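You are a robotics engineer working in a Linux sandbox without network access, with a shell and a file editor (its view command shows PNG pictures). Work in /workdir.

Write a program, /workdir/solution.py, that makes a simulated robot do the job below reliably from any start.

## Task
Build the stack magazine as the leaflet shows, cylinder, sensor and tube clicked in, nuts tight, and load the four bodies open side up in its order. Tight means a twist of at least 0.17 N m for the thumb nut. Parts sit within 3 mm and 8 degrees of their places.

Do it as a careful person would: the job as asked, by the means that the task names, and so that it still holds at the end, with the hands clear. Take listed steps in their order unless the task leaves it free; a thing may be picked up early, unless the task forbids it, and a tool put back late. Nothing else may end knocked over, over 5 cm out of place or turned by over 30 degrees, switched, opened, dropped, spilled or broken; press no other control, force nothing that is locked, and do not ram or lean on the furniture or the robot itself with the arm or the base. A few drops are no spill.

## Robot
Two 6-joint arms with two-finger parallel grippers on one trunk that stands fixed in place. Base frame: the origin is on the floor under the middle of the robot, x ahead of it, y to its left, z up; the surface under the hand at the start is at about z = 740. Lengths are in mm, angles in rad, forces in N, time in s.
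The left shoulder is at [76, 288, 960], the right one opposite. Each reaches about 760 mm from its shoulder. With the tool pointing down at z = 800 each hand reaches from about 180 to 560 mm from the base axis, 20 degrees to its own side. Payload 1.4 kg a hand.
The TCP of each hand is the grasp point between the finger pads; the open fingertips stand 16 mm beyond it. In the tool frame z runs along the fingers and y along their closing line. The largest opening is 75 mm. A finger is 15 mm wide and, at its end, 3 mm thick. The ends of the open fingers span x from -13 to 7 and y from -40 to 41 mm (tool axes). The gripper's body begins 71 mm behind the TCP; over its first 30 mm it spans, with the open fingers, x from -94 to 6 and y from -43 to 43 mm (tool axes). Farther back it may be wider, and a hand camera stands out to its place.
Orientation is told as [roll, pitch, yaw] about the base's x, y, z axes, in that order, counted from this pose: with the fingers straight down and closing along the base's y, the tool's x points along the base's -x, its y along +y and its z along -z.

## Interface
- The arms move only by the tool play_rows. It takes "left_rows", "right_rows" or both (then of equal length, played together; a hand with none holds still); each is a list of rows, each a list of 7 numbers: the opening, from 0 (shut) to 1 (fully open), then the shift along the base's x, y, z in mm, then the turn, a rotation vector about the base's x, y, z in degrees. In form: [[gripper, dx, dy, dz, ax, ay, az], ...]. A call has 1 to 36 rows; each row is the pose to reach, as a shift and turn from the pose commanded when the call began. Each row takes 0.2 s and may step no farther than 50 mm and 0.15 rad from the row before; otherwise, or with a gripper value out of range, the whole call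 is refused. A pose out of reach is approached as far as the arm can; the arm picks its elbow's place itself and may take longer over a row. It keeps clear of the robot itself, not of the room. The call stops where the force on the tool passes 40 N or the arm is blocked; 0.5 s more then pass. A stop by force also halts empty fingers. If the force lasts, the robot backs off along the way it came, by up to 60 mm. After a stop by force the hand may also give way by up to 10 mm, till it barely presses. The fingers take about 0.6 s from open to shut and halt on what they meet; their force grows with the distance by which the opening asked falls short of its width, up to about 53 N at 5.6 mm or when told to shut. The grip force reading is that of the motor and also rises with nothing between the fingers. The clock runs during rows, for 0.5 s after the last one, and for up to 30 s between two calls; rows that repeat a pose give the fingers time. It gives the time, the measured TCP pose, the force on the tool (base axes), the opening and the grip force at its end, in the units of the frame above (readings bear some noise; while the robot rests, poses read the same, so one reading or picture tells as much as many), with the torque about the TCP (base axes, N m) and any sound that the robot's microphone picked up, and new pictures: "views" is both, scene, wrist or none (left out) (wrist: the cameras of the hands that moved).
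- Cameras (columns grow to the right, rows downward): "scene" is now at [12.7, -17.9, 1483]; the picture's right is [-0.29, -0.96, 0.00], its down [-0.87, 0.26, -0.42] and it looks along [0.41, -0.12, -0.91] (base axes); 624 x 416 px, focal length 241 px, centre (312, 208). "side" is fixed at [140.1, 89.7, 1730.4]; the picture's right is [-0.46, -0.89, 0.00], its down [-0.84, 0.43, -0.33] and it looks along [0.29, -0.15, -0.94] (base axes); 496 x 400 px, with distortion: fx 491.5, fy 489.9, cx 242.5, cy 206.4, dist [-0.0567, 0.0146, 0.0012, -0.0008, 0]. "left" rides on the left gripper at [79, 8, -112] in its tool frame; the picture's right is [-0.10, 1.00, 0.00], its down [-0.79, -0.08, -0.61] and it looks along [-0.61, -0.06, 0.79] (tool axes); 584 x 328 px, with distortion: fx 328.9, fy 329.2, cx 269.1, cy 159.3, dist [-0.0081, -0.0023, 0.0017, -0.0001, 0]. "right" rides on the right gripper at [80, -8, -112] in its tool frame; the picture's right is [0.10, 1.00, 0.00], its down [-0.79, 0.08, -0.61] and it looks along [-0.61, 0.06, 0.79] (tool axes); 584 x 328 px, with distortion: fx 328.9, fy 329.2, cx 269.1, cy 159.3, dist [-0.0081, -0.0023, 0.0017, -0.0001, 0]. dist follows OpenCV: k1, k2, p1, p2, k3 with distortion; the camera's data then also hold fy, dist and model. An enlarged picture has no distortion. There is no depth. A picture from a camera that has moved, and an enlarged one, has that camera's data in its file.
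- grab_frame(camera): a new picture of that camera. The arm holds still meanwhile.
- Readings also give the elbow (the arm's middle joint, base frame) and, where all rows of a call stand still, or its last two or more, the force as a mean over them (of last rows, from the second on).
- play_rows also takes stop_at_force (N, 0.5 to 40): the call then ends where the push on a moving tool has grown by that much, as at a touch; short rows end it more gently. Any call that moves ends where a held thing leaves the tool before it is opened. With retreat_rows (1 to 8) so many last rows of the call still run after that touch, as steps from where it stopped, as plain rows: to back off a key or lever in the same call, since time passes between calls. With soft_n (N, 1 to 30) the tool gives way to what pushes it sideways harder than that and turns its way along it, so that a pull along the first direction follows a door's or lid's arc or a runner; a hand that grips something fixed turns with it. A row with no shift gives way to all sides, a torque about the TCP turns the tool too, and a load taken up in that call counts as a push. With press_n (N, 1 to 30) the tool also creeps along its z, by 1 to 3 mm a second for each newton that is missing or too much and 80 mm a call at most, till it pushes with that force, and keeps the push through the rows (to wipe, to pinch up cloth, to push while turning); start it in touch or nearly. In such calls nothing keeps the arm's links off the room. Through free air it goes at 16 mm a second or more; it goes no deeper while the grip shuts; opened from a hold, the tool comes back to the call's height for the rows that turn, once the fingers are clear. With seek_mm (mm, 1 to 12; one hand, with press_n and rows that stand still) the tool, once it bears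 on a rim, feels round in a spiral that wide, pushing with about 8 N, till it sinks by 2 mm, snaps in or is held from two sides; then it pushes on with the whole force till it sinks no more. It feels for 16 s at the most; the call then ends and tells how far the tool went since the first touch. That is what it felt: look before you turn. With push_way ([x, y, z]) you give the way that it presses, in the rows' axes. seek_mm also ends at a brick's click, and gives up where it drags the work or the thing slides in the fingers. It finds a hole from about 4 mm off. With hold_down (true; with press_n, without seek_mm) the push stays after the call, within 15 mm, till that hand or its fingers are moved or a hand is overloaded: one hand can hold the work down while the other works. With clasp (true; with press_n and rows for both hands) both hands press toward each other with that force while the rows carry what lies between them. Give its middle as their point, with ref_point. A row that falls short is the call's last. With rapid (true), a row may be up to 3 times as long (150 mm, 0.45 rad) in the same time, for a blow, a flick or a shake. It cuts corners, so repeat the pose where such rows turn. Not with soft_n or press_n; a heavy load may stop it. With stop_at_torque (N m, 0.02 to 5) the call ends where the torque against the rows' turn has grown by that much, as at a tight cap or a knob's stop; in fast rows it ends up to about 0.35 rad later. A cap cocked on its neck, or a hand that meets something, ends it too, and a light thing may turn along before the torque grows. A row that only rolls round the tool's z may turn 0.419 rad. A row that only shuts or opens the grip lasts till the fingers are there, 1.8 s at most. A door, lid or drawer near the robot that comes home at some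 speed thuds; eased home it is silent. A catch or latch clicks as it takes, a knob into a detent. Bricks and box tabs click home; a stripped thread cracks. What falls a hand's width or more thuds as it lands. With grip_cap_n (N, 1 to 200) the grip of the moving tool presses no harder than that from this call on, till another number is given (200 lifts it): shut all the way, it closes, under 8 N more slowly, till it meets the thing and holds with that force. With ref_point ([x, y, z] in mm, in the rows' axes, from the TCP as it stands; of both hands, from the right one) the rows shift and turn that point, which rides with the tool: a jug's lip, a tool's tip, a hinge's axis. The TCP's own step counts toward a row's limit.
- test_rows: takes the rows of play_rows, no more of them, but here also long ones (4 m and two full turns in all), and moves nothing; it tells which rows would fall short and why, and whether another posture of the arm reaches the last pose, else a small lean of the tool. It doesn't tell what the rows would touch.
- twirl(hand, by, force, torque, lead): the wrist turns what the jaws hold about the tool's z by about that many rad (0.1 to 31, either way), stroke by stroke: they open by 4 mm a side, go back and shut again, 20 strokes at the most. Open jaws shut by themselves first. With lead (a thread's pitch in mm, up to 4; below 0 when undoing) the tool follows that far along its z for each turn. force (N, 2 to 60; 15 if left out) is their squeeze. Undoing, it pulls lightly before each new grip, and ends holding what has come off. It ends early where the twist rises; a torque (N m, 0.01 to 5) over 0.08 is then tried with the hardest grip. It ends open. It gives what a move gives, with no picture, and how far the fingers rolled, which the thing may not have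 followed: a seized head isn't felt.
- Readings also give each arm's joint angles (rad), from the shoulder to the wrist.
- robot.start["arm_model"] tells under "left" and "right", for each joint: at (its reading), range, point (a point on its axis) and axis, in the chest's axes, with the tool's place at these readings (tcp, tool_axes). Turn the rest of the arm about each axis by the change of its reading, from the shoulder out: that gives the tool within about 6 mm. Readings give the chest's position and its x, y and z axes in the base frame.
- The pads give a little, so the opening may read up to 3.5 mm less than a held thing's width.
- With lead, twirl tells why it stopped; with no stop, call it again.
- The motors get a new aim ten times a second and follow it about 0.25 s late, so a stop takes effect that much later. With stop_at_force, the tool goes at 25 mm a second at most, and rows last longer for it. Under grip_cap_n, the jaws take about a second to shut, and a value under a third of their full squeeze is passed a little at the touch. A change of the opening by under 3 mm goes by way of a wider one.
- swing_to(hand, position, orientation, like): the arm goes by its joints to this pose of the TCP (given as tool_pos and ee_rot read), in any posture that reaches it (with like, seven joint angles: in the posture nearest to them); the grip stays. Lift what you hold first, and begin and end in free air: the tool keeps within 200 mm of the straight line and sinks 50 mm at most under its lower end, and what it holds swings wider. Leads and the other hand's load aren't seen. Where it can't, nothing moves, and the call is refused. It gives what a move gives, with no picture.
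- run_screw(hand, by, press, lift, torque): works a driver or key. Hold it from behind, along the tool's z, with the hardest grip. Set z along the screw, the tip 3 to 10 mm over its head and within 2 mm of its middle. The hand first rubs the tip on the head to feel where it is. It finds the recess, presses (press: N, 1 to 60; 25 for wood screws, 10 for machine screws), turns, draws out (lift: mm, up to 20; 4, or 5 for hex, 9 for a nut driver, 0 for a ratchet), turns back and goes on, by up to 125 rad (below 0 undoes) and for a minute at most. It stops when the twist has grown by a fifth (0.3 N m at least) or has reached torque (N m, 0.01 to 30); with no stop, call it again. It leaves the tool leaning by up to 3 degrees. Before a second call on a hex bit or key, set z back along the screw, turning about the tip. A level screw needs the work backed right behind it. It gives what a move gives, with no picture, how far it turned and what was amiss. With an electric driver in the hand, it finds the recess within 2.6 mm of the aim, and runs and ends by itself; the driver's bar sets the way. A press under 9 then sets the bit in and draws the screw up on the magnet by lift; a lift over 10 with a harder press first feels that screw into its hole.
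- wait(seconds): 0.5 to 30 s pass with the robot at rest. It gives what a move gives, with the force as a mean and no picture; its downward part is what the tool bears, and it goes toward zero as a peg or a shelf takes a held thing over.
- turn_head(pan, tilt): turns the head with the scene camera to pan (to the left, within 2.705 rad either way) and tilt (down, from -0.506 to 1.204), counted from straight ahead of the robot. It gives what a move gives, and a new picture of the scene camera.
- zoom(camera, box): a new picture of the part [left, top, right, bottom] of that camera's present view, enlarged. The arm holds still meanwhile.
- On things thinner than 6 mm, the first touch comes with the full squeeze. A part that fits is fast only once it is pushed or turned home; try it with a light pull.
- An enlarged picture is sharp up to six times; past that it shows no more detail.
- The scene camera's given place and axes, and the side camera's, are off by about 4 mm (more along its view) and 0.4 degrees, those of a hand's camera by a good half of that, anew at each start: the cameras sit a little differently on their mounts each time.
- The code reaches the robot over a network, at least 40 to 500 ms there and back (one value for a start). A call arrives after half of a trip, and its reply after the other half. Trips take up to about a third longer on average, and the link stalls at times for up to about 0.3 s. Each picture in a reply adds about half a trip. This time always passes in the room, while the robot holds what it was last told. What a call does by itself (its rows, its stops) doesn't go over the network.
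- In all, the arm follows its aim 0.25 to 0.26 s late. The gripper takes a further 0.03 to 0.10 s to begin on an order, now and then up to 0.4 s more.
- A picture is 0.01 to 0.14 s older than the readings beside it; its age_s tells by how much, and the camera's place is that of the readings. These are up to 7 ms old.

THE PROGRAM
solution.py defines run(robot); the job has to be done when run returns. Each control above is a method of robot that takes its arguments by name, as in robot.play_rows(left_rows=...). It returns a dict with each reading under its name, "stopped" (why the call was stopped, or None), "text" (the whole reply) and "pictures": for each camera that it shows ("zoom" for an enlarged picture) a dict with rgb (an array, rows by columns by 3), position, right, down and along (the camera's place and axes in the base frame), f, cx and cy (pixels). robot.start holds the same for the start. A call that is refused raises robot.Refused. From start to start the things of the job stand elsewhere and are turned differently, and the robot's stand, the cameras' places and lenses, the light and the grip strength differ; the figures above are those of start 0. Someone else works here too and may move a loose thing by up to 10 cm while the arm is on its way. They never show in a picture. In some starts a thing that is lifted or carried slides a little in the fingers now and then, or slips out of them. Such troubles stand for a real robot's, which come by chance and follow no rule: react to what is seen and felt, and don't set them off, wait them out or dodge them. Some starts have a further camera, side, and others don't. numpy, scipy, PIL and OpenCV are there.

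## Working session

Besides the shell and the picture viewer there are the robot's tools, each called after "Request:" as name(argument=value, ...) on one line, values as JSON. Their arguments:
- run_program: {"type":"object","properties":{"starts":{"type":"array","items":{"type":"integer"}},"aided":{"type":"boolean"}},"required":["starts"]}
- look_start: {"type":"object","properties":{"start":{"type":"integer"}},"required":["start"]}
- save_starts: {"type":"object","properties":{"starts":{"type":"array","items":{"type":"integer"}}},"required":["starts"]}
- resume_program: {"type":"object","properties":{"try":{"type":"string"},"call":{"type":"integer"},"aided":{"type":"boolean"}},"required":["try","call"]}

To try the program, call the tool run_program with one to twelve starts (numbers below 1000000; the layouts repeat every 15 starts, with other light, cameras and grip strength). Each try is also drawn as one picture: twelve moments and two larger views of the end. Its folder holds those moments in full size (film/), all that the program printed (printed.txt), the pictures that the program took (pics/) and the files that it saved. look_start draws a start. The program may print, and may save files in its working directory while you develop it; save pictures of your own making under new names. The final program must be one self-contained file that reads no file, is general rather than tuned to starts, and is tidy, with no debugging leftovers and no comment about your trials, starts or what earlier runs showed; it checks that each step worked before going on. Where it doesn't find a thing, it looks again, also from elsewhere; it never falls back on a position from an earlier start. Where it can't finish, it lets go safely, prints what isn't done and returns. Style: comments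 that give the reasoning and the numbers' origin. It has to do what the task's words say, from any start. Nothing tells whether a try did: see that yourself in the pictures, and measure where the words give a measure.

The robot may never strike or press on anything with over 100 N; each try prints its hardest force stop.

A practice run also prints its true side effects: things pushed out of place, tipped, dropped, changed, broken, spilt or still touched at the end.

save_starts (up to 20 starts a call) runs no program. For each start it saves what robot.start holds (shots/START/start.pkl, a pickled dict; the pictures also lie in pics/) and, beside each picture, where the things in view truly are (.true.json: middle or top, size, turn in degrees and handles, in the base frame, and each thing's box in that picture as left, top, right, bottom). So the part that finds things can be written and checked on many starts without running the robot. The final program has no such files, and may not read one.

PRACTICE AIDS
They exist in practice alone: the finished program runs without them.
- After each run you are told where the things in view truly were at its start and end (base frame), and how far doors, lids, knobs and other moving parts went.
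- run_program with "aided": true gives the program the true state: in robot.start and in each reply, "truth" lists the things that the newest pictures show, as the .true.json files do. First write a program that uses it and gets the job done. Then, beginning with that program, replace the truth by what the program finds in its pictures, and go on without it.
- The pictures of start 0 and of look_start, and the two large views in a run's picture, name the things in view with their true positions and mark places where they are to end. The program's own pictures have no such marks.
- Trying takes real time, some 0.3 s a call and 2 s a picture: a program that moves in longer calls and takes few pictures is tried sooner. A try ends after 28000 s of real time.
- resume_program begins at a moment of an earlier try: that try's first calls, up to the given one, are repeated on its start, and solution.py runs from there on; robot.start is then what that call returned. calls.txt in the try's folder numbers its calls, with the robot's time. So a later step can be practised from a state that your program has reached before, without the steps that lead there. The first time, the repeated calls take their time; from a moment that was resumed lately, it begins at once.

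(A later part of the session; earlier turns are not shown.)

```bash
cd /workdir; cat src/90_survey.py src/60_world.py; cat dev/trace.py; grep -n "def detours" -A14 src/50_arm.py
```

```text
# ---------------------------------------------------------------------------
# The survey: what lies where on the table, and what the leaflet asks for.
# ---------------------------------------------------------------------------

# How each material differs from the table round it, as mean and deviation: in the logarithm of
# its brightness, of red over green and of blue over green. Shadows hardly change the last two.
LOOKS = {
    "table": ((-0.08, 0.2), (0, 0.012), (0, 0.011)), "white": ((0, 0.25), (0, 0.012), (0.031, 0.011)),
    "metal": ((-0.25, 0.35), (-0.04, 0.025), (0.1, 0.03)), "black": ((-1.6, 0.4), (-0.04, 0.04), (0.14, 0.06)),
    "yellow": ((-0.8, 0.5), (0.17, 0.05), (-1.1, 0.35)), "brass": ((-0.65, 0.3), (0.09, 0.03), (-0.39, 0.08)),
    "blue": ((-0.65, 0.2), (-0.35, 0.13), (0.55, 0.13)), "red": ((-0.85, 0.35), (0.42, 0.15), (-0.08, 0.16)),
    "purple": ((-1.1, 0.5), (0.37, 0.15), (0.75, 0.25)), "teal": ((-1.1, 0.5), (-0.9, 0.35), (0.04, 0.04)),
    "clear": ((-0.45, 0.2), (-0.27, 0.08), (0.26, 0.09)),
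}
LEAST_MATCH, SURE_MATCH = 0.6, 0.78  # shares of a thing's picture that look as expected


class Scene:
    """A picture of the table, with the chance of each material at every second pixel."""

    def __init__(self, camera, view):
        self.camera, self.view, self.eye = camera, view, camera.eye(view)[0]
        self.grid = np.stack(np.meshgrid(*(np.arange(0.0, n, 2) for n in view.size)), -1)
        self.ground = self.on_level(self.grid, TABLE_Z)
        r, g, b = np.moveaxis(np.log(cv2.GaussianBlur(view.rgb, (0, 0), 1.0)[::2, ::2] + 8), -1, 0)
        looks = np.stack([(r + g + b) / 3, r - g, b - g], -1)
        # The table fills most of the middle. From there a smooth fit follows the light across it.
        u, v = np.moveaxis(self.grid / view.size - 0.5, -1, 0)
        terms = np.stack([u ** 0, u, v, u * u, u * v, v * v], -1)
        self.claimed = np.isfinite(cast(camera.own_items(), view.rays(self.grid).reshape(-1, 3))[0]).reshape(u.shape)
        x, y = np.moveaxis(self.ground[..., :2], -1, 0)
        middle = ~self.claimed & (x > (camera.cell.table_front or 350)) & (x < 640) & (np.abs(y) < 400)
        if middle.mean() < 0.02:
            raise Trouble("the picture shows too little of the table")
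        rest = looks - np.median(looks[middle], 0)
        for region in (middle, x < 800, x < 800):
            bare = region & ~self.claimed & (np.abs(rest) < (0.25, 0.018, 0.018)).all(-1)
            rest = looks - terms @ np.linalg.lstsq(terms[bare][::7], looks[bare][::7], rcond=None)[0]
        self.chances = np.zeros((len(MATERIALS), *u.shape), np.float32)
        for name, look in LOOKS.items():
            mean, deviation = np.transpose(look)
            square = (((rest - mean) / deviation) ** 2).sum(-1)
            self.chances[MATERIALS.index(name)] = (1 + square / 8) ** -6 / deviation.prod() ** 0.5
        self.chances /= self.chances.sum(0) + 0.2  # the rest is for what looks like none of them
        self.chances[LABEL] = self.chances[METAL]  # they have the same hue
        self.chances[HOLE] = np.clip(-0.5 - rest[..., 0], 0, 1)  # dark, of any hue
        # Pixels on an edge are mixed, so each counts half as the best of its neighbours.
        self.chances = (self.chances + ndimage.maximum_filter(self.chances, (1, 3, 3))) / 2

    def on_level(self, pixels, z):
        rays = self.view.rays(pixels) @ self.eye[:3, :3].T
        return self.eye[:3, 3] + rays * (z - self.eye[2, 3]) / np.minimum(rays[..., 2:], -0.01)

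    def pixels(self, points):
        return self.view.project(apply(inv(self.eye), points))

    def chance(self, points, materials):
        """The chance that these points show those materials; under even where they can't be seen."""
        pixels = self.pixels(points)
        x, y = np.moveaxis(np.rint(np.clip(pixels, 0, self.view.size - 2) / 2).astype(int), -1, 0)
        return np.where(self.view.inside(pixels) & ~self.claimed[y, x], self.chances[materials, y, x], 0.45)

    def claim(self, points, materials):
        """Notes that these materials, within the outline of the points, are accounted for."""
        hull = np.zeros(self.claimed.shape, np.uint8)
        cv2.fillConvexPoly(hull, np.int32(outline_of(self.pixels(points)) / 2), 1)
        self.claimed |= ndimage.binary_dilation(hull, iterations=2) & (self.chances[materials].sum(0) > 0.2)

    def claim_thing(self, thing):
        parts = self.camera.cell.parts_of(thing)
        self.claim(np.concatenate([apply(thing.place @ p, shape.corners) for shape, p in parts]), materials_of(parts))

    def blobs(self, materials, size, height, count):
        """The spots on the table that most look like a patch of these materials, size mm across."""
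        scale = self.view.f[0] / 2 / np.median(np.linalg.norm(self.ground - self.eye[:3, 3], axis=-1))
        cell, (x, y) = self.camera.cell, np.moveaxis(self.ground[..., :2], -1, 0)
        free = ~self.claimed & (x > cell.table_front) & (x < 900) & (y > -600) & (y < cell.wall)
        blob = cv2.GaussianBlur(self.chances[materials].sum(0) * free, (0, 0), size * scale / 4)
        blob *= cv2.blur(np.maximum(self.chances[TABLE], self.claimed), (int(2 * size * scale),) * 2)  # not on the robot
        peaks = (blob == ndimage.maximum_filter(blob, int(size * scale / 2) + 3)) & (blob > 0.05)
        best = self.grid[peaks][np.argsort(-blob[peaks])[:count]]
        return self.on_level(best, TABLE_Z + height / 2) - height / 2 * EZ

    def template(self, parts, place):
        """What should show on a thing at place and in a 5 mm rim round it: points in its frame,
        their materials, and weights that give small marks a say. parts are its shapes and poses."""
        corners = np.concatenate([apply(place @ p, shape.corners) for shape, p in parts])
        pixels = self.pixels(corners)
        rim = 5 * self.view.f[0] / norm(place[:3, 3] - self.eye[:3, 3])
        low, high = pixels.min(0) - rim, pixels.max(0) + rim
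        pitch = np.sqrt((high - low).prod() / 900)
        grid = np.stack(np.meshgrid(*(np.arange(a, b, pitch) for a, b in zip(low, high))), -1)
        rays = self.view.rays(grid).reshape(-1, 3)
        depth, _, materials = cast([(shape, inv(self.eye) @ place @ p) for shape, p in parts], rays)
        hit = np.isfinite(depth)
        points = self.on_level(grid, TABLE_Z).reshape(-1, 3)
        points[hit] = apply(self.eye, rays[hit] * depth[hit, None])
        keep = (ndimage.distance_transform_edt(~hit.reshape(grid.shape[:2])) <= max(rim / pitch, 1)).ravel()
        weights = np.bincount(materials[keep])[materials[keep]] ** -0.4
        return apply(inv(place), points[keep]), materials[keep], weights / weights.sum()

    def match(self, template, place, reach=0.0):
        """The best match of a template within reach of place: the share that fits, and the pose."""
        points, materials, weights = template
        steps = np.array(list(itertools.product(np.linspace(-1, 1, 7), repeat=2)))
        for span in (reach, reach / 3, reach / 9):
            shifts = np.insert(steps * span, 2, 0, 1)
            shares = self.chance(apply(place, points) + shifts[:, None], materials) @ weights
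            place = shifted(place, shifts[shares.argmax()])
        return shares.max(), place


def best_match(matches):
    return max(matches, key=lambda match: match[0], default=(0.0, None))


def find_table(scene):
    """The x of the table's front edge and the y of the wall at its left end."""
    xs, ys = np.arange(200, 950, 2), np.arange(-300, 620, 2)
    bare = scene.chance(np.stack(np.meshgrid(xs, ys, [TABLE_Z]), -1)[:, :, 0], TABLE) > 0.6
    return xs[np.argmax(bare[ys < 300].mean(0) > 0.3)], ys[bare[:, xs > 550].mean(1) > 0.1].max(initial=400)


def on_leaflet(right, up):
    """A point of the A3 leaflet, from the middle of its lower edge; it leans back by 30 degrees."""
    return right, up * np.cos(60 * DEG), up * np.sin(60 * DEG)


def in_step(step, left, down):
    """A point of a step's box, from its top right corner. The boxes are 80 by 87.3 mm, five in a row."""
    row, column = divmod(step - 1, 5)
    return on_leaflet(80 * column - 120 - left, 269 - 87.3 * row - down)


def read_leaflet(scene):
    """The leaflet's pose and the colours of the bodies in its steps 8 to 11; None if it can't be read."""
    marks = [(on_leaflet(right, up), "white") for right in range(-205, 206, 41) for up in (6, 291)]
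    marks += [(on_leaflet(right, up), "white") for right in (-205, 205) for up in range(30, 290, 30)]
    marks += [((right, -out, 0), "table") for right in range(-205, 206, 41) for out in (8, 20)]
    marks += [(on_leaflet(right, up), "table") for right in (-230, -217, 217, 230) for up in (20, 50, 80)]
    for step, (left, down) in itertools.product(range(1, 12), ((21, 3), (24, 3), (21, 6), (24, 6))):
        marks += [(in_step(step, left, down), "metal"), (in_step(step, left + 10, down), "white")]  # the pale blue inset
    marks += [(in_step(4, 10, 9), "yellow"), (in_step(6, 10, 9), "brass")] * 4
    points, materials = np.array([mark[0] for mark in marks]), np.array([MATERIALS.index(mark[1]) for mark in marks])
    template = points, materials, np.full(len(marks), 1 / len(marks))
    starts = itertools.product(range(560, 900, 30), range(-240, 241, 30), np.arange(-125, -54, 5) * DEG)
    starts = np.array([flat_pose(x, y, TABLE_Z, yaw) for x, y, yaw in starts])
    starts = starts[np.argsort(-scene.chance(apply(starts, points), materials).mean(1))[:25]]
    share, place = best_match(scene.match(template, start @ flat_pose(0, 0, 0, turn * DEG), 18)
                              for start in starts for turn in (-1.7, 0, 1.7))
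    share, place = best_match(scene.match(template, place @ flat_pose(0, 0, 0, turn * DEG), 6) for turn in np.arange(-4, 4.1, 0.5))
    # A body fills about half of these 18 mm squares.
    icons = [[in_step(step, left, down) for left in range(1, 20, 2) for down in range(0, 19, 2)] for step in (8, 9, 10, 11)]
    votes = np.array([scene.chance(apply(place, icons), MATERIALS.index(colour)).mean(1) for colour in BODY_COLOURS])
    if share < LEAST_MATCH or votes.max(0).min() < 0.2:
        return None
    return place, [BODY_COLOURS[k] for k in votes.argmax(0)]


def easel_shape():
    """The leaflet's stand, as steps that hem it in with 5 mm to spare."""
    s = Shape(500)
    for k in range(8):
        s.box((-215, 215), (19 * k - 5, 200), (0, 33.5 * (k + 1)), "white")
    return s


def materials_of(parts):
    return list({solid.material for shape, _ in parts for solid in shape.solids})


def search(scene, thing, rest):
    """The best match for a thing in that attitude anywhere in a scene: its share and its pose."""
    parts, kind = scene.camera.cell.parts_of(thing), thing.kind
    size = max(1.5 * kind.radius, kind.height)
    yaws = np.arange(0, 2 * np.pi / (len(kind.spins) if abs(rest[2, 2]) > 0.9 else 1) - 0.01, 20 * DEG)
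    places = [flat_pose(*spot, yaw) @ rest for spot in scene.blobs(materials_of(parts), size, kind.height, 5) for yaw in yaws]
    matches = sorted((scene.match(scene.template(parts, place), place, 0.3 * size) for place in places), key=lambda m: -m[0])
    places = [pose(place[:3, 3], rot(turn * DEG * EZ) @ place[:3, :3]) for _, place in matches[:3] for turn in range(-12, 13, 4)]
    return best_match(scene.match(scene.template(parts, place), place, 4) for place in places)


def locate(scene, thing, matches):
    """Measures a thing at the best of these matches, if its edges bear that out too."""
    fits = []
    for share, place in matches:
        if share > LEAST_MATCH:
            # The place is as unsure as the camera's own, but in this picture it is right to a few mm.
            thing.lay(place, 25, 15 * DEG)
            fit = scene.camera.fit(scene.view, thing, doubt=7)
            if fit.support > LEAST_SUPPORT:
                odds = 0 if place[2, 2] > 0.9 else 0.08 if thing.suspect else 0.25  # against its having tumbled
                fits.append((share + fit.support / 2 - odds, place, fit))
    thing.lost = True
    if fits:
        _, place, fit = best_match(fits)
        thing.lay(place, 25, 15 * DEG)
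        scene.camera.believe(fit)
        scene.claim_thing(thing)


def locate_lost(scene):
    """Seeks the lost things in a scene. Large ones come first, as they hold likenesses of small
    ones. Those that match less well when upright come last, and may have tumbled."""
    cell = scene.camera.cell
    for shape, place in cell.easel:
        scene.claim(apply(place, shape.corners), np.arange(1, len(MATERIALS)))
    unsure = []
    for thing in sorted((t for t in cell.things if not t.host), key=lambda t: (t.lost, -t.kind.radius)):
        if not thing.lost:
            scene.claim_thing(thing)
            continue
        match = search(scene, thing, pose())
        locate(scene, thing, [match] if match[0] > SURE_MATCH or thing is cell.base else [])
        unsure += [(match[0], thing)] * thing.lost
    for _, thing in sorted(unsure, key=lambda pair: -pair[0]):
        locate(scene, thing, [search(scene, thing, rest) for rest in thing.kind.rests])


def learn_room(scene):
    """Notes the table's bounds and the leaflet, and from that the parts to look for."""
    cell, leaflet = scene.camera.cell, read_leaflet(scene)
    if not leaflet:
        raise Trouble("the leaflet can't be read")
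    cell.table_front, cell.wall = find_table(scene)
    cell.easel = [(easel_shape(), leaflet[0])]
    cell.seats = seats_for(leaflet[1])
    cell.things = [Thing(cell.belief, name) for name in ("base", *(seat.name for seat in cell.seats))]
    cell.base = cell.things[0]


def survey(cell, pan):
    """Finds all loose things anew. What the head doesn't see, the hands look for from close by."""
    for arm in cell.arms:
        arm.park()
    scene = Scene(cell.head, cell.head.mosaic(pan))
    if not cell.seats:
        learn_room(scene)
    for thing in cell.things:
        thing.lost = not thing.host
    locate_lost(scene)
    calibrate(cell)
    for thing in cell.loose():
        if thing.suspect or tilt_of(thing.place) > 0.5:
            inspect(cell, thing)
    for y, x in itertools.product((300, 100, -130, -360), (cell.table_front + 90, 560)):
        if any(thing.lost for thing in cell.things):
            arm = cell.arms[y < 0]
            arm.travel(arm.vantage(np.array([x, y, TABLE_Z]), 0, 170), look=True)
            locate_lost(Scene(arm, arm.view))


def inspect(cell, thing):
    """Tells from close by how a thing lies; from the head, some attitudes look much alike."""
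    arm = look_at(cell, thing)
    scene = Scene(arm, arm.view)
    for other in cell.things:
        if other is not thing and not (other.lost or other.host):
            scene.claim_thing(other)
    locate(scene, thing, [search(scene, thing, rest) for rest in thing.kind.rests])
    thing.suspect = thing.lost


def calibrate(cell):
    """Shows the base to each hand from three sides, which tells most of the arm's errors."""
    for arm in cell.arms:
        if not arm.calibrated and not cell.base.lost:
            for roll, height in ((0, 150), (1.2, 130), (-1.2, 130)):
                arm.travel(arm.vantage(cell.base.place[:3, 3], roll, height), look=True)
                if arm.mount is arm.given_mount:
                    arm.find_fingers()
                sight(arm, cell.base)
            arm.calibrated = True


def find_window(cell, sensor):
    """Tells the sensor's front from its back, by a hand's picture of one of its broad sides."""
    middle = apply(sensor.place, (0, 0, 21))
    eyes = np.concatenate([middle + radius * spokes(EZ, 16) + 170 * EZ for radius in (130, 200, 270)])
    arm = look_from(cell, eyes[np.abs(unit(eyes - middle) @ sensor.place[:3, 1]) > 0.4], middle)
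    sight(arm, sensor)
    place = inv(arm.eye(arm.view)[0]) @ sensor.place
    side = np.sign(inv(place)[1, 3])
    patches = [[(x, 8 * side, middle + z) for x in (-3, 0, 3) for z in (-3, 0, 3)] for middle in (23, 9)]
    r, g, b = np.log(np.median(arm.view.sample(arm.view.project(apply(place, patches))), 1) + 8).T
    bluer = (b - g)[0] - (b - g)[1]  # about 1 for the window against the yellow below it
    if (r - b).min() < 0.2 or 0.25 < bluer < 0.5:
        raise Trouble("the sensor's window can't be made out")
    if (bluer > 0.4) == (side > 0):
        sensor.rest = sensor.rest @ flat_pose(0, 0, 0, np.pi)


# ---------------------------------------------------------------------------
# What is known of the room.
# ---------------------------------------------------------------------------

TABLE_Z = 740.0


class Trouble(Exception):
    """A step didn't work. The job looks at the table anew and tries it again."""


class Belief:
    """A Kalman filter over the things' places and the errors of the arms and the head."""

    def __init__(self):
        self.mean, self.cov = np.zeros(0), np.zeros((0, 0))

    def add(self, deviations):
        """Makes room for further unknowns and gives their numbers."""
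        block = len(self.mean) + np.arange(len(deviations))
        self.mean, self.cov = np.pad(self.mean, (0, len(block))), np.pad(self.cov, (0, len(block)))
        self.fade(block, 0, deviations)
        return block

    def fade(self, block, kept, deviations):
        """Keeps that share of what is known of some unknowns, and adds fresh doubt."""
        self.mean[block] *= kept
        self.cov[block] *= kept
        self.cov[:, block] *= kept
        self.cov[block, block] += np.square(deviations)

    def observe(self, slopes, miss, deviations):
        """Takes in a measurement that lies so far from what was believed."""
        gain = self.cov @ slopes.T @ np.linalg.inv(slopes @ self.cov @ slopes.T + np.diag(np.square(deviations)))
        self.mean += gain @ miss
        self.cov -= gain @ slopes @ self.cov

    def absorb(self, slopes, expected, found, miss):
        """Takes in a fit whose covariance shrank from expected to found. miss() tells how far
        the fit lies from the belief; repeating the step makes up for the large turns."""
        gain = self.cov @ slopes.T @ np.linalg.inv(expected)
        left = miss() - slopes @ gain @ miss()
        for k in range(3):
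            self.mean += gain @ (miss() - left * (k > 0))
        self.cov -= gain @ (expected - found) @ gain.T


class Thing:
    """A thing that lies on the table in the attitude rest, or sits at seat in the frame of host."""

    def __init__(self, belief, name):
        self.belief, self.name, self.kind, self.shape = belief, name, KINDS[name], KINDS[name].shape
        self.block = belief.add(np.zeros(3))  # x, y, yaw
        self.host = self.seat = None
        self.rest, self.lost = pose(), True
        self.suspect = False  # it has given trouble, so it may have tumbled

    def lay(self, place, shift, turn):
        """Notes a new place on the table, good to that shift and turn."""
        self.host = self.seat = None
        self.lost = False
        self.rest = pose((0, 0, place[2, 3]), place[:3, :3])
        self.belief.fade(self.block, 0, (shift, shift, turn))
        self.belief.mean[self.block[:2]] = place[:2, 3]

    def doubt(self, shift, turn):
        self.belief.fade((self.host or self).block, 1, (shift, shift, turn))

    @property
    def place(self):
        if self.host:
            return self.host.place @ self.seat
        x, y, yaw = self.belief.mean[self.block]
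        return flat_pose(x, y, 0, yaw) @ self.rest

    @property
    def corners(self):
        return apply(self.place, self.shape.corners)

    def slopes(self):
        """How the thing moves in the room with each of the belief's unknowns."""
        if self.host:
            return self.host.slopes()
        out = np.zeros((6, len(self.belief.mean)))
        out[:, self.block] = adjoint(pose((*self.belief.mean[self.block[:2]], 0)))[:, [0, 1, 5]]
        return out


class Relief:
    """A map, in mm squares, of how high things stand. What is free in it can be reached from above."""

    ORIGIN, SIZE = np.array([150, -600]), (800, 1150)
    # Room to spare (beside, beneath) for the fingertips, the fingers' roots and the rest of the hand.
    MARGINS = ((2, 1.5), (6, 4), (14, 8))

    def __init__(self, items, least=0):
        self.top = np.full(self.SIZE, TABLE_Z, np.float32)
        hulls = [apply(place, solid.corners) for shape, place in items for solid in shape.solids]
        for corners in sorted(hulls, key=lambda corners: corners[:, 2].max()):
            cells = np.rint(outline_of(corners) - self.ORIGIN).astype(np.int32)
            cv2.fillConvexPoly(self.top, cells[:, ::-1].copy(), float(corners[:, 2].max()))
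        np.maximum(self.top, TABLE_Z + least, out=self.top)

    def layers(self):
        discs = (cv2.getStructuringElement(cv2.MORPH_ELLIPSE, (2 * side + 1,) * 2) for side, _ in self.MARGINS)
        return [cv2.dilate(self.top, disc) + beneath for disc, (_, beneath) in zip(discs, self.MARGINS)]

    def distances(self):
        return cv2.distanceTransform(np.uint8(self.top <= TABLE_Z), cv2.DIST_L2, 5)

    def look_up(self, layer, points):
        cells = np.clip(np.rint(points[..., :2] - self.ORIGIN).astype(int), 0, np.subtract(self.SIZE, 1))
        return layer[cells[..., 0], cells[..., 1]]

    def distance(self, points):
        """How far each point lies beside the nearest thing."""
        return self.look_up(self.distances, points)

    def clearance(self, tools, groups):
        """How far the tool could sink from each pose; groups has its points for each margin."""
        room = []
        for layer, points in zip(self.layers, groups):
            if len(points):
                points = apply(tools, points)
                room.append((points[..., 2] - self.look_up(layer, points)).min(-1))
        return np.min(room, 0)
class Enough(BaseException): pass
def _wrap(name,before=None,after=None,owner=None):
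    old=getattr(owner,name) if owner else globals()[name]
    def new(*a,**k):
        s=before and before(*a,**k)
        r=old(*a,**k)
        if after: after(r,s,*a,**k)
        return r
    setattr(owner,name,new) if owner else globals().__setitem__(name,new)
def _d(m): return f"{m.thing.name}:{m.arm.name[0]} lean {tilt_of(m.thing.place@m.hold@pose(axes=DOWN))/DEG:.0f}/{tilt_of(m.goal@m.hold@pose(axes=DOWN))/DEG:.0f} w{m.width} cost {m.cost:.1f} from {m.thing.place[:2,3].round()} to {m.goal[:2,3].round()} {yaw_of(m.goal)/DEG:.0f}"
def _now(arm,seat): return stepf(pose(axes=seat[:3,:3])@inv(arm.cell.base.place@seat)@arm.tool@arm.grip@pose(axes=seat[:3,:3].T))
def _fit(f,s,cam,views,thing,*a,**k):
    if thing.host and thing.name.endswith('body'): say(f'    stack {thing.name} sup {f.support:.2f} z {(inv(thing.host.place)@cam.eye(views)[0]@f.place)[2,3]:.1f}') if f.support>0.45 else 0
    elif f.support<0.6 or cam.name!='scene' and norm(pose_step(inv(f.guess)@f.place)[:3])>4: say(f'    fit {cam.name} {thing.name} sup {f.support:.2f} innov {stepf(inv(f.guess)@f.place)}')
_wrap('fit',after=_fit,owner=Camera)
_wrap('find_fingers',after=lambda r,s,arm:say('fingers',r,stepf(inv(arm.given_mount)@arm.mount)),owner=Arm)
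_wrap('look_at_held',after=lambda f,s,arm,v,d=1:(f.support<0.6 or d==1) and say(f'    held {arm.held.name} d{d} sup {f.support:.2f} {stepf(arm.mount@f.place@inv(arm.taken))} w {arm.width}'),owner=Arm)
_wrap('height_over',after=lambda h,s,arm,place:say('    at',_now(arm,place),'F',arm.reply[arm.name+'_wrist_force']))
_wrap('line_up',lambda arm,*a:arm.cell.robot.n,lambda r,n,arm,base,seat,*a:say('    lined in',arm.cell.robot.n-n,_now(arm,seat)))
_wrap('turn_nut',after=lambda t,s,arm,nut,turns,**o:(arm.reply['stopped'] or not o) and say(f'    nut h {nut.seat[2,3]:.2f} rows {len(turns)} twist {t} {(arm.reply["stopped"] or "")[:30]}'))
_wrap('search',after=lambda r,s,scene,thing,rest:r[0]>0.55 and say(f'  search {scene.camera.name} {thing.name} {r[0]:.2f}',fmt(r[1])))
_wrap('learn_room',after=lambda r,s,scene:say('room',CELL[0].table_front,CELL[0].wall,fmt(CELL[0].easel[0][1]),[x.name[0] for x in CELL[0].seats[7:]]))
_wrap('plan_step',lambda cell,seat:checkpoint(cell,'plan '+seat.name),lambda r,s,cell,seat:say('=====' if r[1] else '-- stop',_d(r[0])))
_wrap('plan_drag',lambda cell:checkpoint(cell,'plan drag'),lambda r,s,cell:say('-- drag',r and _d(r),'base',fmt(cell.base.place),tfmt(true_of(cell,cell.base))))
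_wrap('plan_aside',after=lambda r,s,*a:say('-- aside',_d(r)))
_wrap('take',lambda arm,*a:arm.cell.robot.n,lambda r,n,arm,thing,*a:say('  took',thing.name,'in',arm.cell.robot.n-n,'w',arm.width,'gf',arm.reply[arm.name+'_gripper_force']))
_wrap('seated',after=lambda r,s,arm,thing,*a:thing.name!='nut' and say('  seated',stepf(inv(thing.seat)@r[0]),f'{r[1]:.2f}',tfmt(true_of(arm.cell,thing))))
_wrap('find_window',lambda c,t:t.place,lambda r,p,c,t:say('  window',stepf(inv(p)@t.place)))
_wrap('let_go',lambda arm:checkpoint(arm.cell,'let go') if arm.name=='left' else 0)
_wrap('confirm_body',lambda cell,seat:checkpoint(cell,'confirm body'))
_wrap('tighten',lambda arm,yaws,nut:checkpoint(arm.cell,'tighten'))
_wrap('inspect',after=lambda r,s,cell,t:say('  inspect',t.name,'LOST'*t.lost,fmt(t.place),tfmt(true_of(cell,t))))
_wrap('set_aside',lambda arm:say('  set aside',arm.held.name))
_wrap('reach_nut',after=lambda r,s,cell,nut,h:say('  nut arm',r[0].name,[len(arc_round(a,nut)) for a in cell.arms]))
_wrap('push_to_stop',after=lambda r,s,arm:say('    pushed to',stepf(inv(arm.cell.base.place)@arm.tool@arm.grip),arm.reply[arm.name+'_wrist_force']))
_wrap('ease',after=lambda r,s,arm:say('    eased',arm.reply[arm.name+'_wrist_force']),owner=Arm)
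_trouble=Trouble.__init__
def _tr(self,msg):
    _trouble(self,msg); say('!!!!! TROUBLE',msg,'<',' '.join(f.name for f in traceback.extract_stack()[-6:-1]))
Trouble.__init__=_tr
_Cell=Cell.__init__
def _ci(self,robot):
    CELL[:]=[self]
    if not RESUME: _Cell(self,robot)
    if RESUME:
        old,_=restore(robot); self.__dict__.update(old.__dict__)
        for c in self.arms+[self.head]: c.cell=self
        if 'fixtures' in self.__dict__: self.easel=self.__dict__.pop('fixtures')[:1]
        for s,n in zip(self.seats,seats_for(['purple','yellow','teal','purple'])): s.spins,s.holds=n.spins,n.holds
        Arm.find_fingers=lambda arm:True
Cell.__init__=_ci
_survey=survey
def survey(cell,*a,**k):
    if RESUME and not hasattr(survey,'once'): survey.once=1; return
    _survey(cell,*a,**k)
    for t in cell.things:
        q=true_of(cell,t)
        if not t.host and (t.lost or q and (norm(np.subtract(q['centre'][:2],t.corners.mean(0)[:2]))>22 or abs(q['tilt']-tilt_of(t.place)/DEG)>10)): say('  SURVEY?',t.name,'LOST'*t.lost,fmt(t.place),tfmt(q))
    if STOP_AFTER=='survey':
        find_window(cell,cell.loose('sensor')[0])
        for t in cell.things: say('  =',t.name,'LOST'*t.lost,fmt(t.place),tfmt(true_of(cell,t)))
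        raise Enough
_run=run
def run(robot):
    robot=Shim(robot)
    try: _run(robot)
    except Enough: pass
    except Exception: print(traceback.format_exc()[-900:]); LOG.append(traceback.format_exc())
    robot.save(); print('calls',robot.n,'t',robot.t)
61:def detours():
62-    """Turns of the joints that lift the hand or draw it in but keep its lean, to be added at the
63-    two ends of a sweep; the least come first."""
64-    turns = [np.array([0, -lift, elbow, lift - elbow, 0, 0])
65-             for lift in (0.05, 0.1, 0.2, 0.3, 0.45, 0.6, 0.8) for elbow in (0, -0.1, 0.15, -0.3, 0.35, -0.6, 0.6)]
66-    pairs = [(first * turn, second * turn) for turn in turns for first, second in ((1, 0), (0, 1), (1, 1))]
67-    return [np.zeros((2, 6))] + sorted(pairs, key=lambda pair: np.abs(pair)[:, 1:3].sum())
68-
69-
70-def bend(tool, points, axes, turns):
71-    """The tool's pose after the joints have turned by so much."""
72-    for point, axis, turn in zip(points[::-1], axes[::-1], turns[::-1]):
73-        turning = rot(turn * axis)
74-        tool = pose(point - turning @ point, turning) @ tool
75-    return tool
```

```bash
cd /workdir; cat tools/lib.py tools/sub.py tools/tr.sh tools/show.py tools/build.sh; cat dev/shim.py; ls runs | tail -30
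```

```text
import glob,os,pickle,sys
import numpy as np
np.set_printoptions(suppress=True,precision=2,linewidth=170)
_src=''.join(open(f).read() for f in sorted(glob.glob('/workdir/src/[0-9]*.py')))
exec(compile(_src,'solution_all','exec'))
open('/tmp/solution_all.py','w').write(_src)
def loadlog(n):
    return pickle.load(open(glob.glob(f'/workdir/runs/{n:03d}_*/log.pkl')[0],'rb'))
def bright(rgb,g=0.6): return ((np.clip(rgb,0,255)/255.)**g*255).astype('u1')[...,::-1].copy()
def draw(view,items,sc=2,g=0.6,crop=False,others=()):
    im=cv2.resize(bright(view.rgb,g),None,fx=sc,fy=sc,interpolation=cv2.INTER_CUBIC); allp=[]
    for k,(sh,pl) in enumerate(items):
        p=Probes(view,sh,pl,[it for j,it in enumerate(items) if j!=k]+list(others))
        for u,s in zip(p.pixels,p.signed):
            c=(u+0.5)*sc-0.5
            cv2.circle(im,(int(c[0]*16),int(c[1]*16)),14,(0,0,255) if s else (0,200,0),-1,cv2.LINE_AA,4)
        allp.append(p.pixels)
    if crop:
        a=np.concatenate(allp)
        if len(a):
            lo=np.maximum((a.min(0)-15)*sc,0).astype(int); hi=((a.max(0)+15)*sc).astype(int)
            im=im[lo[1]:hi[1],lo[0]:hi[0]]
    return im
def tile(ims,cols,f='/tmp/a.png',w=None):
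    if w: ims=[cv2.resize(i,None,fx=min(w[0]/i.shape[1],w[1]/i.shape[0]),fy=min(w[0]/i.shape[1],w[1]/i.shape[0]),interpolation=cv2.INTER_AREA) for i in ims]
    W=max(i.shape[1] for i in ims); H=max(i.shape[0] for i in ims)
    M=np.zeros((H*((len(ims)+cols-1)//cols),W*cols,3),'u1')
    for k,i in enumerate(ims): M[k//cols*H:k//cols*H+i.shape[0],k%cols*W:k%cols*W+i.shape[1]]=i
    cv2.imwrite(f,M)
def truth_pose(t):
    return flat_pose(t['centre'][0],t['centre'][1],t['foot_top_z'][0],t['yaw']*DEG)
def opened(d):
    d=glob.glob(f'/workdir/runs/{int(d):03d}_*')[0] if str(d).isdigit() else '/workdir/runs/'+d
    start,log,marks=pickle.load(open(d+'/log.pkl','rb'))
    total=len(open(d+'/calls.txt').read().strip().split('\n')); off=total-len(log)
    return start,{off+1+k:e for k,e in enumerate(log)},marks
_opened=opened
def opened(d):
    start,log,marks=_opened(d)
    for n,k,r in log.values():
        for p in r.get('pictures',{}).values():
            if p['rgb'].ndim<3: p['rgb']=cv2.imdecode(p['rgb'],1)
    return start,log,marks
import io
class Stub: pass
def cell_at(start,marks,call):
    robot=Stub(); robot.start=start
    class U(pickle.Unpickler):
        def persistent_load(s,p):
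            return {'robot':lambda:robot,'view':lambda:None,'reply':lambda:None,'cls':lambda:globals()[p[1]],'kind':lambda:KINDS[p[1]],'shape':lambda:KINDS[p[1]].shape}[p[0]]()
    cell=U(io.BytesIO(marks[max(k for k in marks if k<=call)][1])).load()[0]
    for a in cell.arms: a.__dict__.setdefault('mishaps',[])
    return cell
def arm_at(cell,log,call):
    r=log[call][2]; arm=[a for a in cell.arms if a.name in r['pictures']][0]
    for a in cell.arms: a.take(r)
    arm.view=View(r['pictures'][arm.name]); arm.reading=arm.view.pose@inv(arm.given_mount); cell.belief.fade(arm.rest,0,arm.REST); return arm
def stepf(p): s=pose_step(p); return f'{s[:3].round(1)} {(s[3:]/DEG).round(1)}'
def fmt(p): return f'{p[:3,3].round(1)} yaw {yaw_of(p)/DEG:.1f} tilt {tilt_of(p)/DEG:.1f}'
def drawfit(fit,sc=2,g=0.6):
    im=cv2.resize(bright(fit.view.rgb,g),None,fx=sc,fy=sc,interpolation=cv2.INTER_CUBIC); p=fit.probes(fit.place,4)
    for u,s in zip(p.pixels,p.signed):
        c=(u+0.5)*sc-0.5; cv2.circle(im,(int(c[0]*16),int(c[1]*16)),14,(0,0,255) if s else (0,200,0),-1,cv2.LINE_AA,4)
    return im
def mosaic_at(log,call):
    t=[log[call+1+k][2]['pictures']['zoom'] for k in range(9)]
    return View({**t[0],'rgb':np.vstack([np.hstack([x['rgb'] for x in t[3*j:3*j+3]]) for j in range(3)])})
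def sub(f,a,b,n=1):
    f=f if f.startswith('/') else '/workdir/'+f
    s=open(f).read(); assert s.count(a)>=1,(f,a); open(f,'w').write(s.replace(a,b) if n==0 else s.replace(a,b,n))
def cut(f,x,y,new):
    f=f if f.startswith('/') else '/workdir/'+f
    a=open(f).read(); i=a.index(x); j=a.index(y,i) if y else len(a)
    open(f,'w').write(a[:i]+new+a[j:])
#!/bin/sh
# tr.sh RUNDIR from to : trace lines of these calls
grep -v 'search scene\|fit scene\|search left\|search right\|SURVEY? base' /workdir/runs/$1/trace.txt | awk -v a=$2 -v b=$3 '{n=substr($1,2)+0; if(n>=a&&n<=b)print}' | sed 's/ *\[ */ [/g; s/  */ /g; s/^ \[//; s/; the commanded pose.*one//' | cut -c1-${4:-150}
# show.py RUN call... : pictures of these calls (negative = from the end; a-b = range)
exec(open('/workdir/tools/lib.py').read())
start,log,marks=opened(sys.argv[1]); ims=[]; cs=[]
for a in sys.argv[2:]: cs+=list(range(int(a.split('-')[0]),int(a.split('-')[1])+1)) if '-' in a[1:] else [int(a)]
for c in cs:
    c=c if c>0 else max(log)+1+c
    for name,p in log[c][2].get('pictures',{}).items():
        im=bright(p['rgb'],0.7); cv2.putText(im,f'{c} {name}',(5,15),0,0.5,(0,0,255),1); ims.append(im)
tile(ims,min(3,len(ims)))
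#!/bin/sh
# build.sh [extra files] -> solution.py
cd /workdir; cat src/[0-9]*.py "$@" > solution.py; python3 -m py_compile solution.py


# ======================= development shim (not part of the final program) =======================
import pickle, time, traceback, io, base64, zlib
np.set_printoptions(suppress=True, precision=2, linewidth=200)
NAMES={'magazine base':'base','pusher block':'pusher','tube bridge':'bridge','feed cylinder':'cylinder','light sensor':'sensor','thumb nut':'nut','stack tube':'tube','wide-bore cylinder body':'body'}
RESUME=None; STOP_AFTER=None; LOG=[]; CELL=[]
def say(*a): LOG.append(f'[{CELL[0].robot.n} {CELL[0].robot.t:.0f}s] '+' '.join(map(str,a)))
def _pack(r):
    r=dict(r); r['pictures']={k:{**p,'rgb':cv2.imencode('.jpg',np.ascontiguousarray(p['rgb']),[cv2.IMWRITE_JPEG_QUALITY,97,cv2.IMWRITE_JPEG_SAMPLING_FACTOR,cv2.IMWRITE_JPEG_SAMPLING_FACTOR_444])[1]} for k,p in r.get('pictures',{}).items()}; return r
class Shim:
    def __init__(s,robot):
        s.r=robot; s.start=robot.start; s.Refused=robot.Refused; s.log=[]; s.truth=robot.start.get('truth'); s.t=0; s.n=RESUME[0] if RESUME else 0; s.marks={}
    def __getattr__(s,name):
        def f(**k):
            try: r=getattr(s.r,name)(**k)
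            except s.Refused as e: say("!!!!! REFUSED",e,"<"," ".join(f.name for f in traceback.extract_stack()[-7:-1])); raise
            s.n+=1
            s.log.append((name,k,_pack(r))); s.t=r.get('t',s.t)
            if r.get('truth'): s.truth=r['truth']
            for key in r:
                if 'out of reach' in key: say('   ~',key[:5],r[key][:150])
            if r.get('heard') or (r.get('stopped') and 'stop_at_torque' not in k): say('   ~',r.get('heard') or '',r.get('stopped') or '')
            return r
        return f
    def save(s):
        pickle.dump((s.start,s.log,s.marks),open("log.pkl","wb")); open('trace.txt','w').write('\n'.join(LOG)+'\n')
def true_of(cell,thing,place=None):
    place=thing.place if place is None else place
    c=[t for t in cell.robot.truth or [] if NAMES.get(t['name'])==thing.name.split()[-1]]
    return min(c,key=lambda t:norm(np.subtract(t['centre'],place[:3,3]))) if c else None
def fmt(p): return f'{p[:3,3].round(1)} yaw {yaw_of(p)/DEG:.1f} tilt {tilt_of(p)/DEG:.1f}'
def tfmt(t): return f"TRUE {t['centre'][:2]} z{t['foot_top_z']} yaw {t['yaw']} tilt {t['tilt']}" if t else ''
def stepf(p): s=pose_step(p); return f'{s[:3].round(1)} {(s[3:]/DEG).round(1)}'
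class _P(pickle.Pickler):
    def persistent_id(s,o):
        if isinstance(o,Shim): return ('robot',)
        if isinstance(o,View): return ('view',)
        if isinstance(o,dict) and 'pictures' in o: return ('reply',)
        if isinstance(o,type) and globals().get(o.__name__) is o: return ('cls',o.__name__)
        if isinstance(o,(Kind,Shape)):
            for n,k in KINDS.items():
                if o is k: return ('kind',n)
                if o is k.shape: return ('shape',n)
def _loads(b,robot):
    class U(pickle.Unpickler):
        def persistent_load(s,p):
            return {'robot':lambda:robot,'view':lambda:None,'reply':lambda:None,'cls':lambda:globals()[p[1]],'kind':lambda:KINDS[p[1]],'shape':lambda:KINDS[p[1]].shape}[p[0]]()
    return U(io.BytesIO(b)).load()
def checkpoint(cell,tag,obj=None):
    f=io.BytesIO(); _P(f).dump((cell,obj)); cell.robot.marks[cell.robot.n]=(tag,f.getvalue())
def restore(robot):
    n,b=RESUME; cell,obj=_loads(zlib.decompress(base64.b64decode(b)),robot)
    for a in cell.arms: a.take(robot.start)
    for c in cell.arms+[cell.head]: c.frame()
    return cell,obj
032_start50
032_start51
032_start52
032_start53
032_start55
032_start56
032_start57
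033_start57
034_start57
035_start57
036_start57
037_start57
038_start57
039_start58
039_start59
039_start60
039_start61
039_start62
039_start63
039_start64
039_start65
039_start66
039_start67
039_start68
039_start69
040_start57
041_start57
042_start61
043_start61
044_start57
```

```bash
cd /workdir; for s in 58 59 60 62 63 64 65 68 69; do echo "== $s"; grep -h "nut h\|nut arm\|TROUBLE" runs/039_start$s/trace.txt | sed 's/  */ /g' | cut -c1-110; done
```

```text
== 58
[120 371s] !!!!! TROUBLE the sensor isn't where it was expected < work fill new find_window sight
[172 514s] nut arm right [27, 27]
[237 708s] nut h 52.63 rows 23 twist -0.11 stopped in row 20 (right hand)
[241 722s] nut h 52.20 rows 13 twist 0.28 
[264 798s] nut arm right [6, 27]
[329 997s] nut h 51.91 rows 23 twist -0.13 stopped in row 18 (right hand)
[333 1011s] nut h 51.52 rows 13 twist 0.59 
== 59
[133 463s] nut arm left [27, 27]
[197 677s] nut h 52.94 rows 23 twist -0.11 stopped in row 19 (left hand):
[201 691s] nut h 52.61 rows 13 twist 0.61 
[214 727s] nut arm right [11, 27]
[279 940s] nut h 52.84 rows 23 twist -0.09 stopped in row 18 (right hand)
[283 954s] nut h 52.63 rows 13 twist 0.62 
== 60
[125 432s] nut arm left [27, 3]
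[194 637s] nut h 53.41 rows 23 twist -0.05 stopped in row 7 (left hand): 
[198 647s] nut h 53.37 rows 13 twist 0.33 
[213 696s] nut arm right [27, 27]
[279 900s] nut h 53.70 rows 23 twist -0.15 stopped in row 21 (right hand)
[284 915s] nut h 53.28 rows 13 twist 0.56 
== 62
[115 427s] nut arm right [6, 27]
[180 642s] nut h 52.91 rows 23 twist -0.08 stopped in row 18 (right hand)
[185 662s] nut h 52.72 rows 13 twist 0.59 
[199 709s] nut arm right [0, 27]
[265 935s] nut h 53.50 rows 23 twist -0.14 stopped in row 20 (right hand)
[269 950s] nut h 53.13 rows 13 twist 0.32 
== 63
[119 411s] nut arm left [27, 4]
[184 618s] nut h 52.78 rows 23 twist -0.05 stopped in row 19 (left hand):
[188 634s] nut h 52.58 rows 13 twist 0.59 
[202 681s] nut arm left [27, 27]
[268 894s] nut h 52.50 rows 23 twist -0.09 stopped in row 18 (left hand):
[272 908s] nut h 52.35 rows 13 twist 0.62 
== 64
[58 175s] !!!!! TROUBLE the left arm was held up (short of its goal) < work bring_base drag follow play_poses
[142 402s] !!!!! TROUBLE the nut doesn't lie in the fingers as it should < run work fill insert check_grip
[175 483s] nut arm left [27, 0]
[239 675s] nut h 54.58 rows 23 twist -0.07 stopped in row 19 (left hand):
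[243 685s] nut h 54.20 rows 23 twist -0.22 stopped in row 2 (left hand): 
[247 694s] nut h 54.20 rows 13 twist 0.27 
[251 700s] nut h 54.32 rows 23 twist -0.37 stopped in row 2 (left hand): 
[255 709s] nut h 54.26 rows 13 twist 0.16 
[260 720s] nut h 53.69 rows 23 twist -0.06 stopped in row 2 (left hand): 
[264 728s] nut h 54.13 rows 13 twist 0.21 
[268 735s] nut h 54.24 rows 23 twist 0.0 stopped in row 2 (left hand): 
[272 744s] nut h 54.25 rows 13 twist 0.24 
[272 744s] !!!!! TROUBLE the nut doesn't get tight < run run work new tighten
[288 774s] nut arm left [27, 0]
[292 779s] nut h 54.37 rows 23 twist -0.09 stopped in row 2 (left hand): 
[296 788s] nut h 54.44 rows 13 twist 0.24 
[302 802s] nut h 54.36 rows 23 twist -0.16 stopped in row 3 (left hand): 
[306 811s] nut h 54.42 rows 13 twist 0.31 
[319 846s] nut arm left [27, 0]
[383 1038s] nut h 54.48 rows 23 twist 0.0 stopped in row 19 (left hand):
[387 1049s] nut h 54.32 rows 23 twist -0.22 stopped in row 3 (left hand): 
[391 1059s] nut h 54.30 rows 13 twist 0.46 
[440 1202s] !!!!! TROUBLE the purple body isn't seen on the stack < run run work new confirm_body
[457 1235s] !!!!! TROUBLE the purple body isn't seen on the stack < run run work new confirm_body
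[474 1263s] !!!!! TROUBLE the purple body isn't seen on the stack < run run work new confirm_body
[492 1300s] !!!!! TROUBLE the purple body isn't seen on the stack < run run work new confirm_body
[511 1334s] !!!!! TROUBLE the purple body isn't seen on the stack < run run work new confirm_body
[528 1366s] !!!!! TROUBLE the purple body isn't seen on the stack < run run work new confirm_body
== 65
[30 124s] !!!!! TROUBLE the nut isn't where it was expected < bring_base relocate new take sight
[66 245s] !!!!! TROUBLE the left arm was held up (short of its goal) < work bring_base drag follow play_poses
[111 385s] !!!!! TROUBLE the right arm was held up (stopped in row 3 (right hand): the held thing left the too
[115 400s] !!!!! TROUBLE the sensor's window can't be made out < run work fill new find_window
[129 437s] !!!!! TROUBLE the sensor's window can't be made out < run work fill new find_window
[196 639s] nut arm left [27, 0]
[262 842s] nut h 53.34 rows 23 twist -0.14 stopped in row 19 (left hand):
[266 856s] nut h 53.07 rows 13 twist 0.46 
[279 894s] nut arm right [27, 27]
[345 1096s] nut h 53.82 rows 23 twist -0.13 stopped in row 19 (right hand)
[349 1109s] nut h 53.53 rows 13 twist 0.64 
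== 68
[104 339s] nut arm left [27, 2]
[169 531s] nut h 53.23 rows 23 twist 0.0 stopped in row 19 (left hand):
[173 546s] nut h 52.83 rows 13 twist 0.45 
[187 592s] nut arm right [27, 27]
[248 794s] nut h 54.05 rows 23 twist -0.09 stopped in row 22 (right hand)
[253 809s] nut h 53.59 rows 13 twist 0.03 
[257 819s] nut h 53.62 rows 23 twist -0.11 stopped in row 17 (right hand)
[261 832s] nut h 53.15 rows 13 twist 0.3 
[265 838s] nut h 53.37 rows 23 twist -0.18 stopped in row 3 (right hand):
[269 848s] nut h 53.15 rows 13 twist 0.47 
[303 945s] !!!!! TROUBLE the purple body isn't seen on the stack < run run work new confirm_body
== 69
[115 333s] !!!!! TROUBLE the left arm was held up (stopped in row 4 (left hand): the held thing left the tool;
[164 486s] nut arm left [27, 7]
[203 603s] nut h 54.86 rows 23 twist -0.07 stopped in row 21 (left hand):
[232 690s] nut h 52.30 rows 23 twist -0.17 stopped in row 3 (left hand): 
[236 699s] nut h 52.07 rows 13 twist 0.37 
[250 738s] nut arm right [4, 27]
[316 940s] nut h 53.99 rows 23 twist -0.12 stopped in row 21 (right hand)
[321 954s] nut h 53.83 rows 13 twist 0.48 
```

```bash
cd /workdir; export OMP_NUM_THREADS=1; tools/tr.sh 039_start65 105 150 140; python3 tools/show.py 039_start65 115 129; cat dev/e_drop.py
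```

```text
106 375s] lined in 2 [-0.3 0.4 0.5] [-0.1 0.1 0.1]
108 381s] ~ snap 
109 383s] eased [-1.3, -0.6, 3.1]
111 385s] ~ stopped in row 3 (right hand): the held thing left the tool
111 385s] !!!!! TROUBLE the right arm was held up (stopped in row 3 (right hand): the held thing left the tool) < work fill leave follow pla
112 387s] seated [0.7 0.1 0.7] [-0.1 -0.2 0.2] 0.69 TRUE [487.0, -61.0] z [758.0, 790.0] yaw -55.0 tilt 0
115 400s] !!!!! TROUBLE the sensor's window can't be made out < run work fill new find_window
128 407s] -- drag None base [450.5 -6.3 740. ] yaw -55.0 tilt 0.0 TRUE [451.0, -8.0] z [740.0, 803.0] yaw -55.0 tilt 0
129 437s] !!!!! TROUBLE the sensor's window can't be made out < run work fill new find_window
142 445s] -- drag None base [450.4 -5. 740. ] yaw -55.0 tilt 0.0 TRUE [451.0, -8.0] z [740.0, 803.0] yaw -55.0 tilt 0
143 473s] fit left sensor sup 0.80 innov [2.9 -3.8 -0.7] [-0.1 0. -0.1]
143 473s] window [2.1 -1.4 0. ] [0. 0. -0.1]
143 473s] ===== sensor:l lean 0/0 w24 cost 0.3 from [286. 152.] to [433. 100.] -55
148 490s] took sensor in 5 w 23.1 gf 50.8
150 493s] held sensor d1 sup 0.88 [-0.2 0. -0.5] [0.1 -0.7 -0. ] w 23.1
class Enough(BaseException): pass
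def work(cell,attempt):
    thing=min(cell.loose('purple body')+cell.loose('teal body')+cell.loose('yellow body'),key=lambda t:norm(t.place[:2,3]-(430,-196)))
    home=thing.place
    for method in (6,)*16:
        move=plan_move(cell,thing,home); arm=move.arm
        take(arm,thing,move.hold,move.width)
        tool=shifted(move.goal@inv(arm.grip),100*EZ)
        arm.follow([tool],pace=15,look=True)
        p=arm.tool@arm.grip; w=arm.width; t0=true_of(cell,thing,p); arm.held=None; info=''
        if method in (1,2):
            arm.play(np.zeros((6,6)),grip_cap_n=(2,1)[method-1]); info=f"w {arm.width} gf {arm.reply[arm.name+'_gripper_force']}"
            arm.open(w+(9,4.5)[method-1],views='wrist')
            arm.play(np.zeros((1,6)),grip_cap_n=200)
        elif method>=3:
            ds={6:np.r_[[-w]*5,75-w,75-w],3:np.r_[-4:4:0.35,9,9],4:np.r_[[-w]*7,9,9],5:np.r_[-4,-4,-4,-4:9:1.0]}[method]
            rows=[[float(min((w+d)/75,1)),0,0,0.01*(k%2),0,0,0] for k,d in enumerate(ds)]
            arm.opening=75; t=cell.robot.t
            arm.call('play_rows',**{arm.name+'_rows':rows},views='wrist'); info=f"w {arm.width} dt {cell.robot.t-t:.1f}" 
        else: arm.open(w+9,views='wrist')
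        q=p.copy(); q[:3,:3]=rot(yaw_of(p)*EZ); q[2,3]=TABLE_Z
        thing.lay(q,5,2*DEG); A=arm.tool[:3,:3]
        try: sight(arm,thing)
        except Trouble: say('lost',tfmt(true_of(cell,thing,p))); break
        say('>>> method',method,'offset (tool x,y)',((thing.place-q)[:3,3]@A)[:2].round(1),info,'w0',w,tfmt(t0),tfmt(true_of(cell,thing)))
    raise Enough
```

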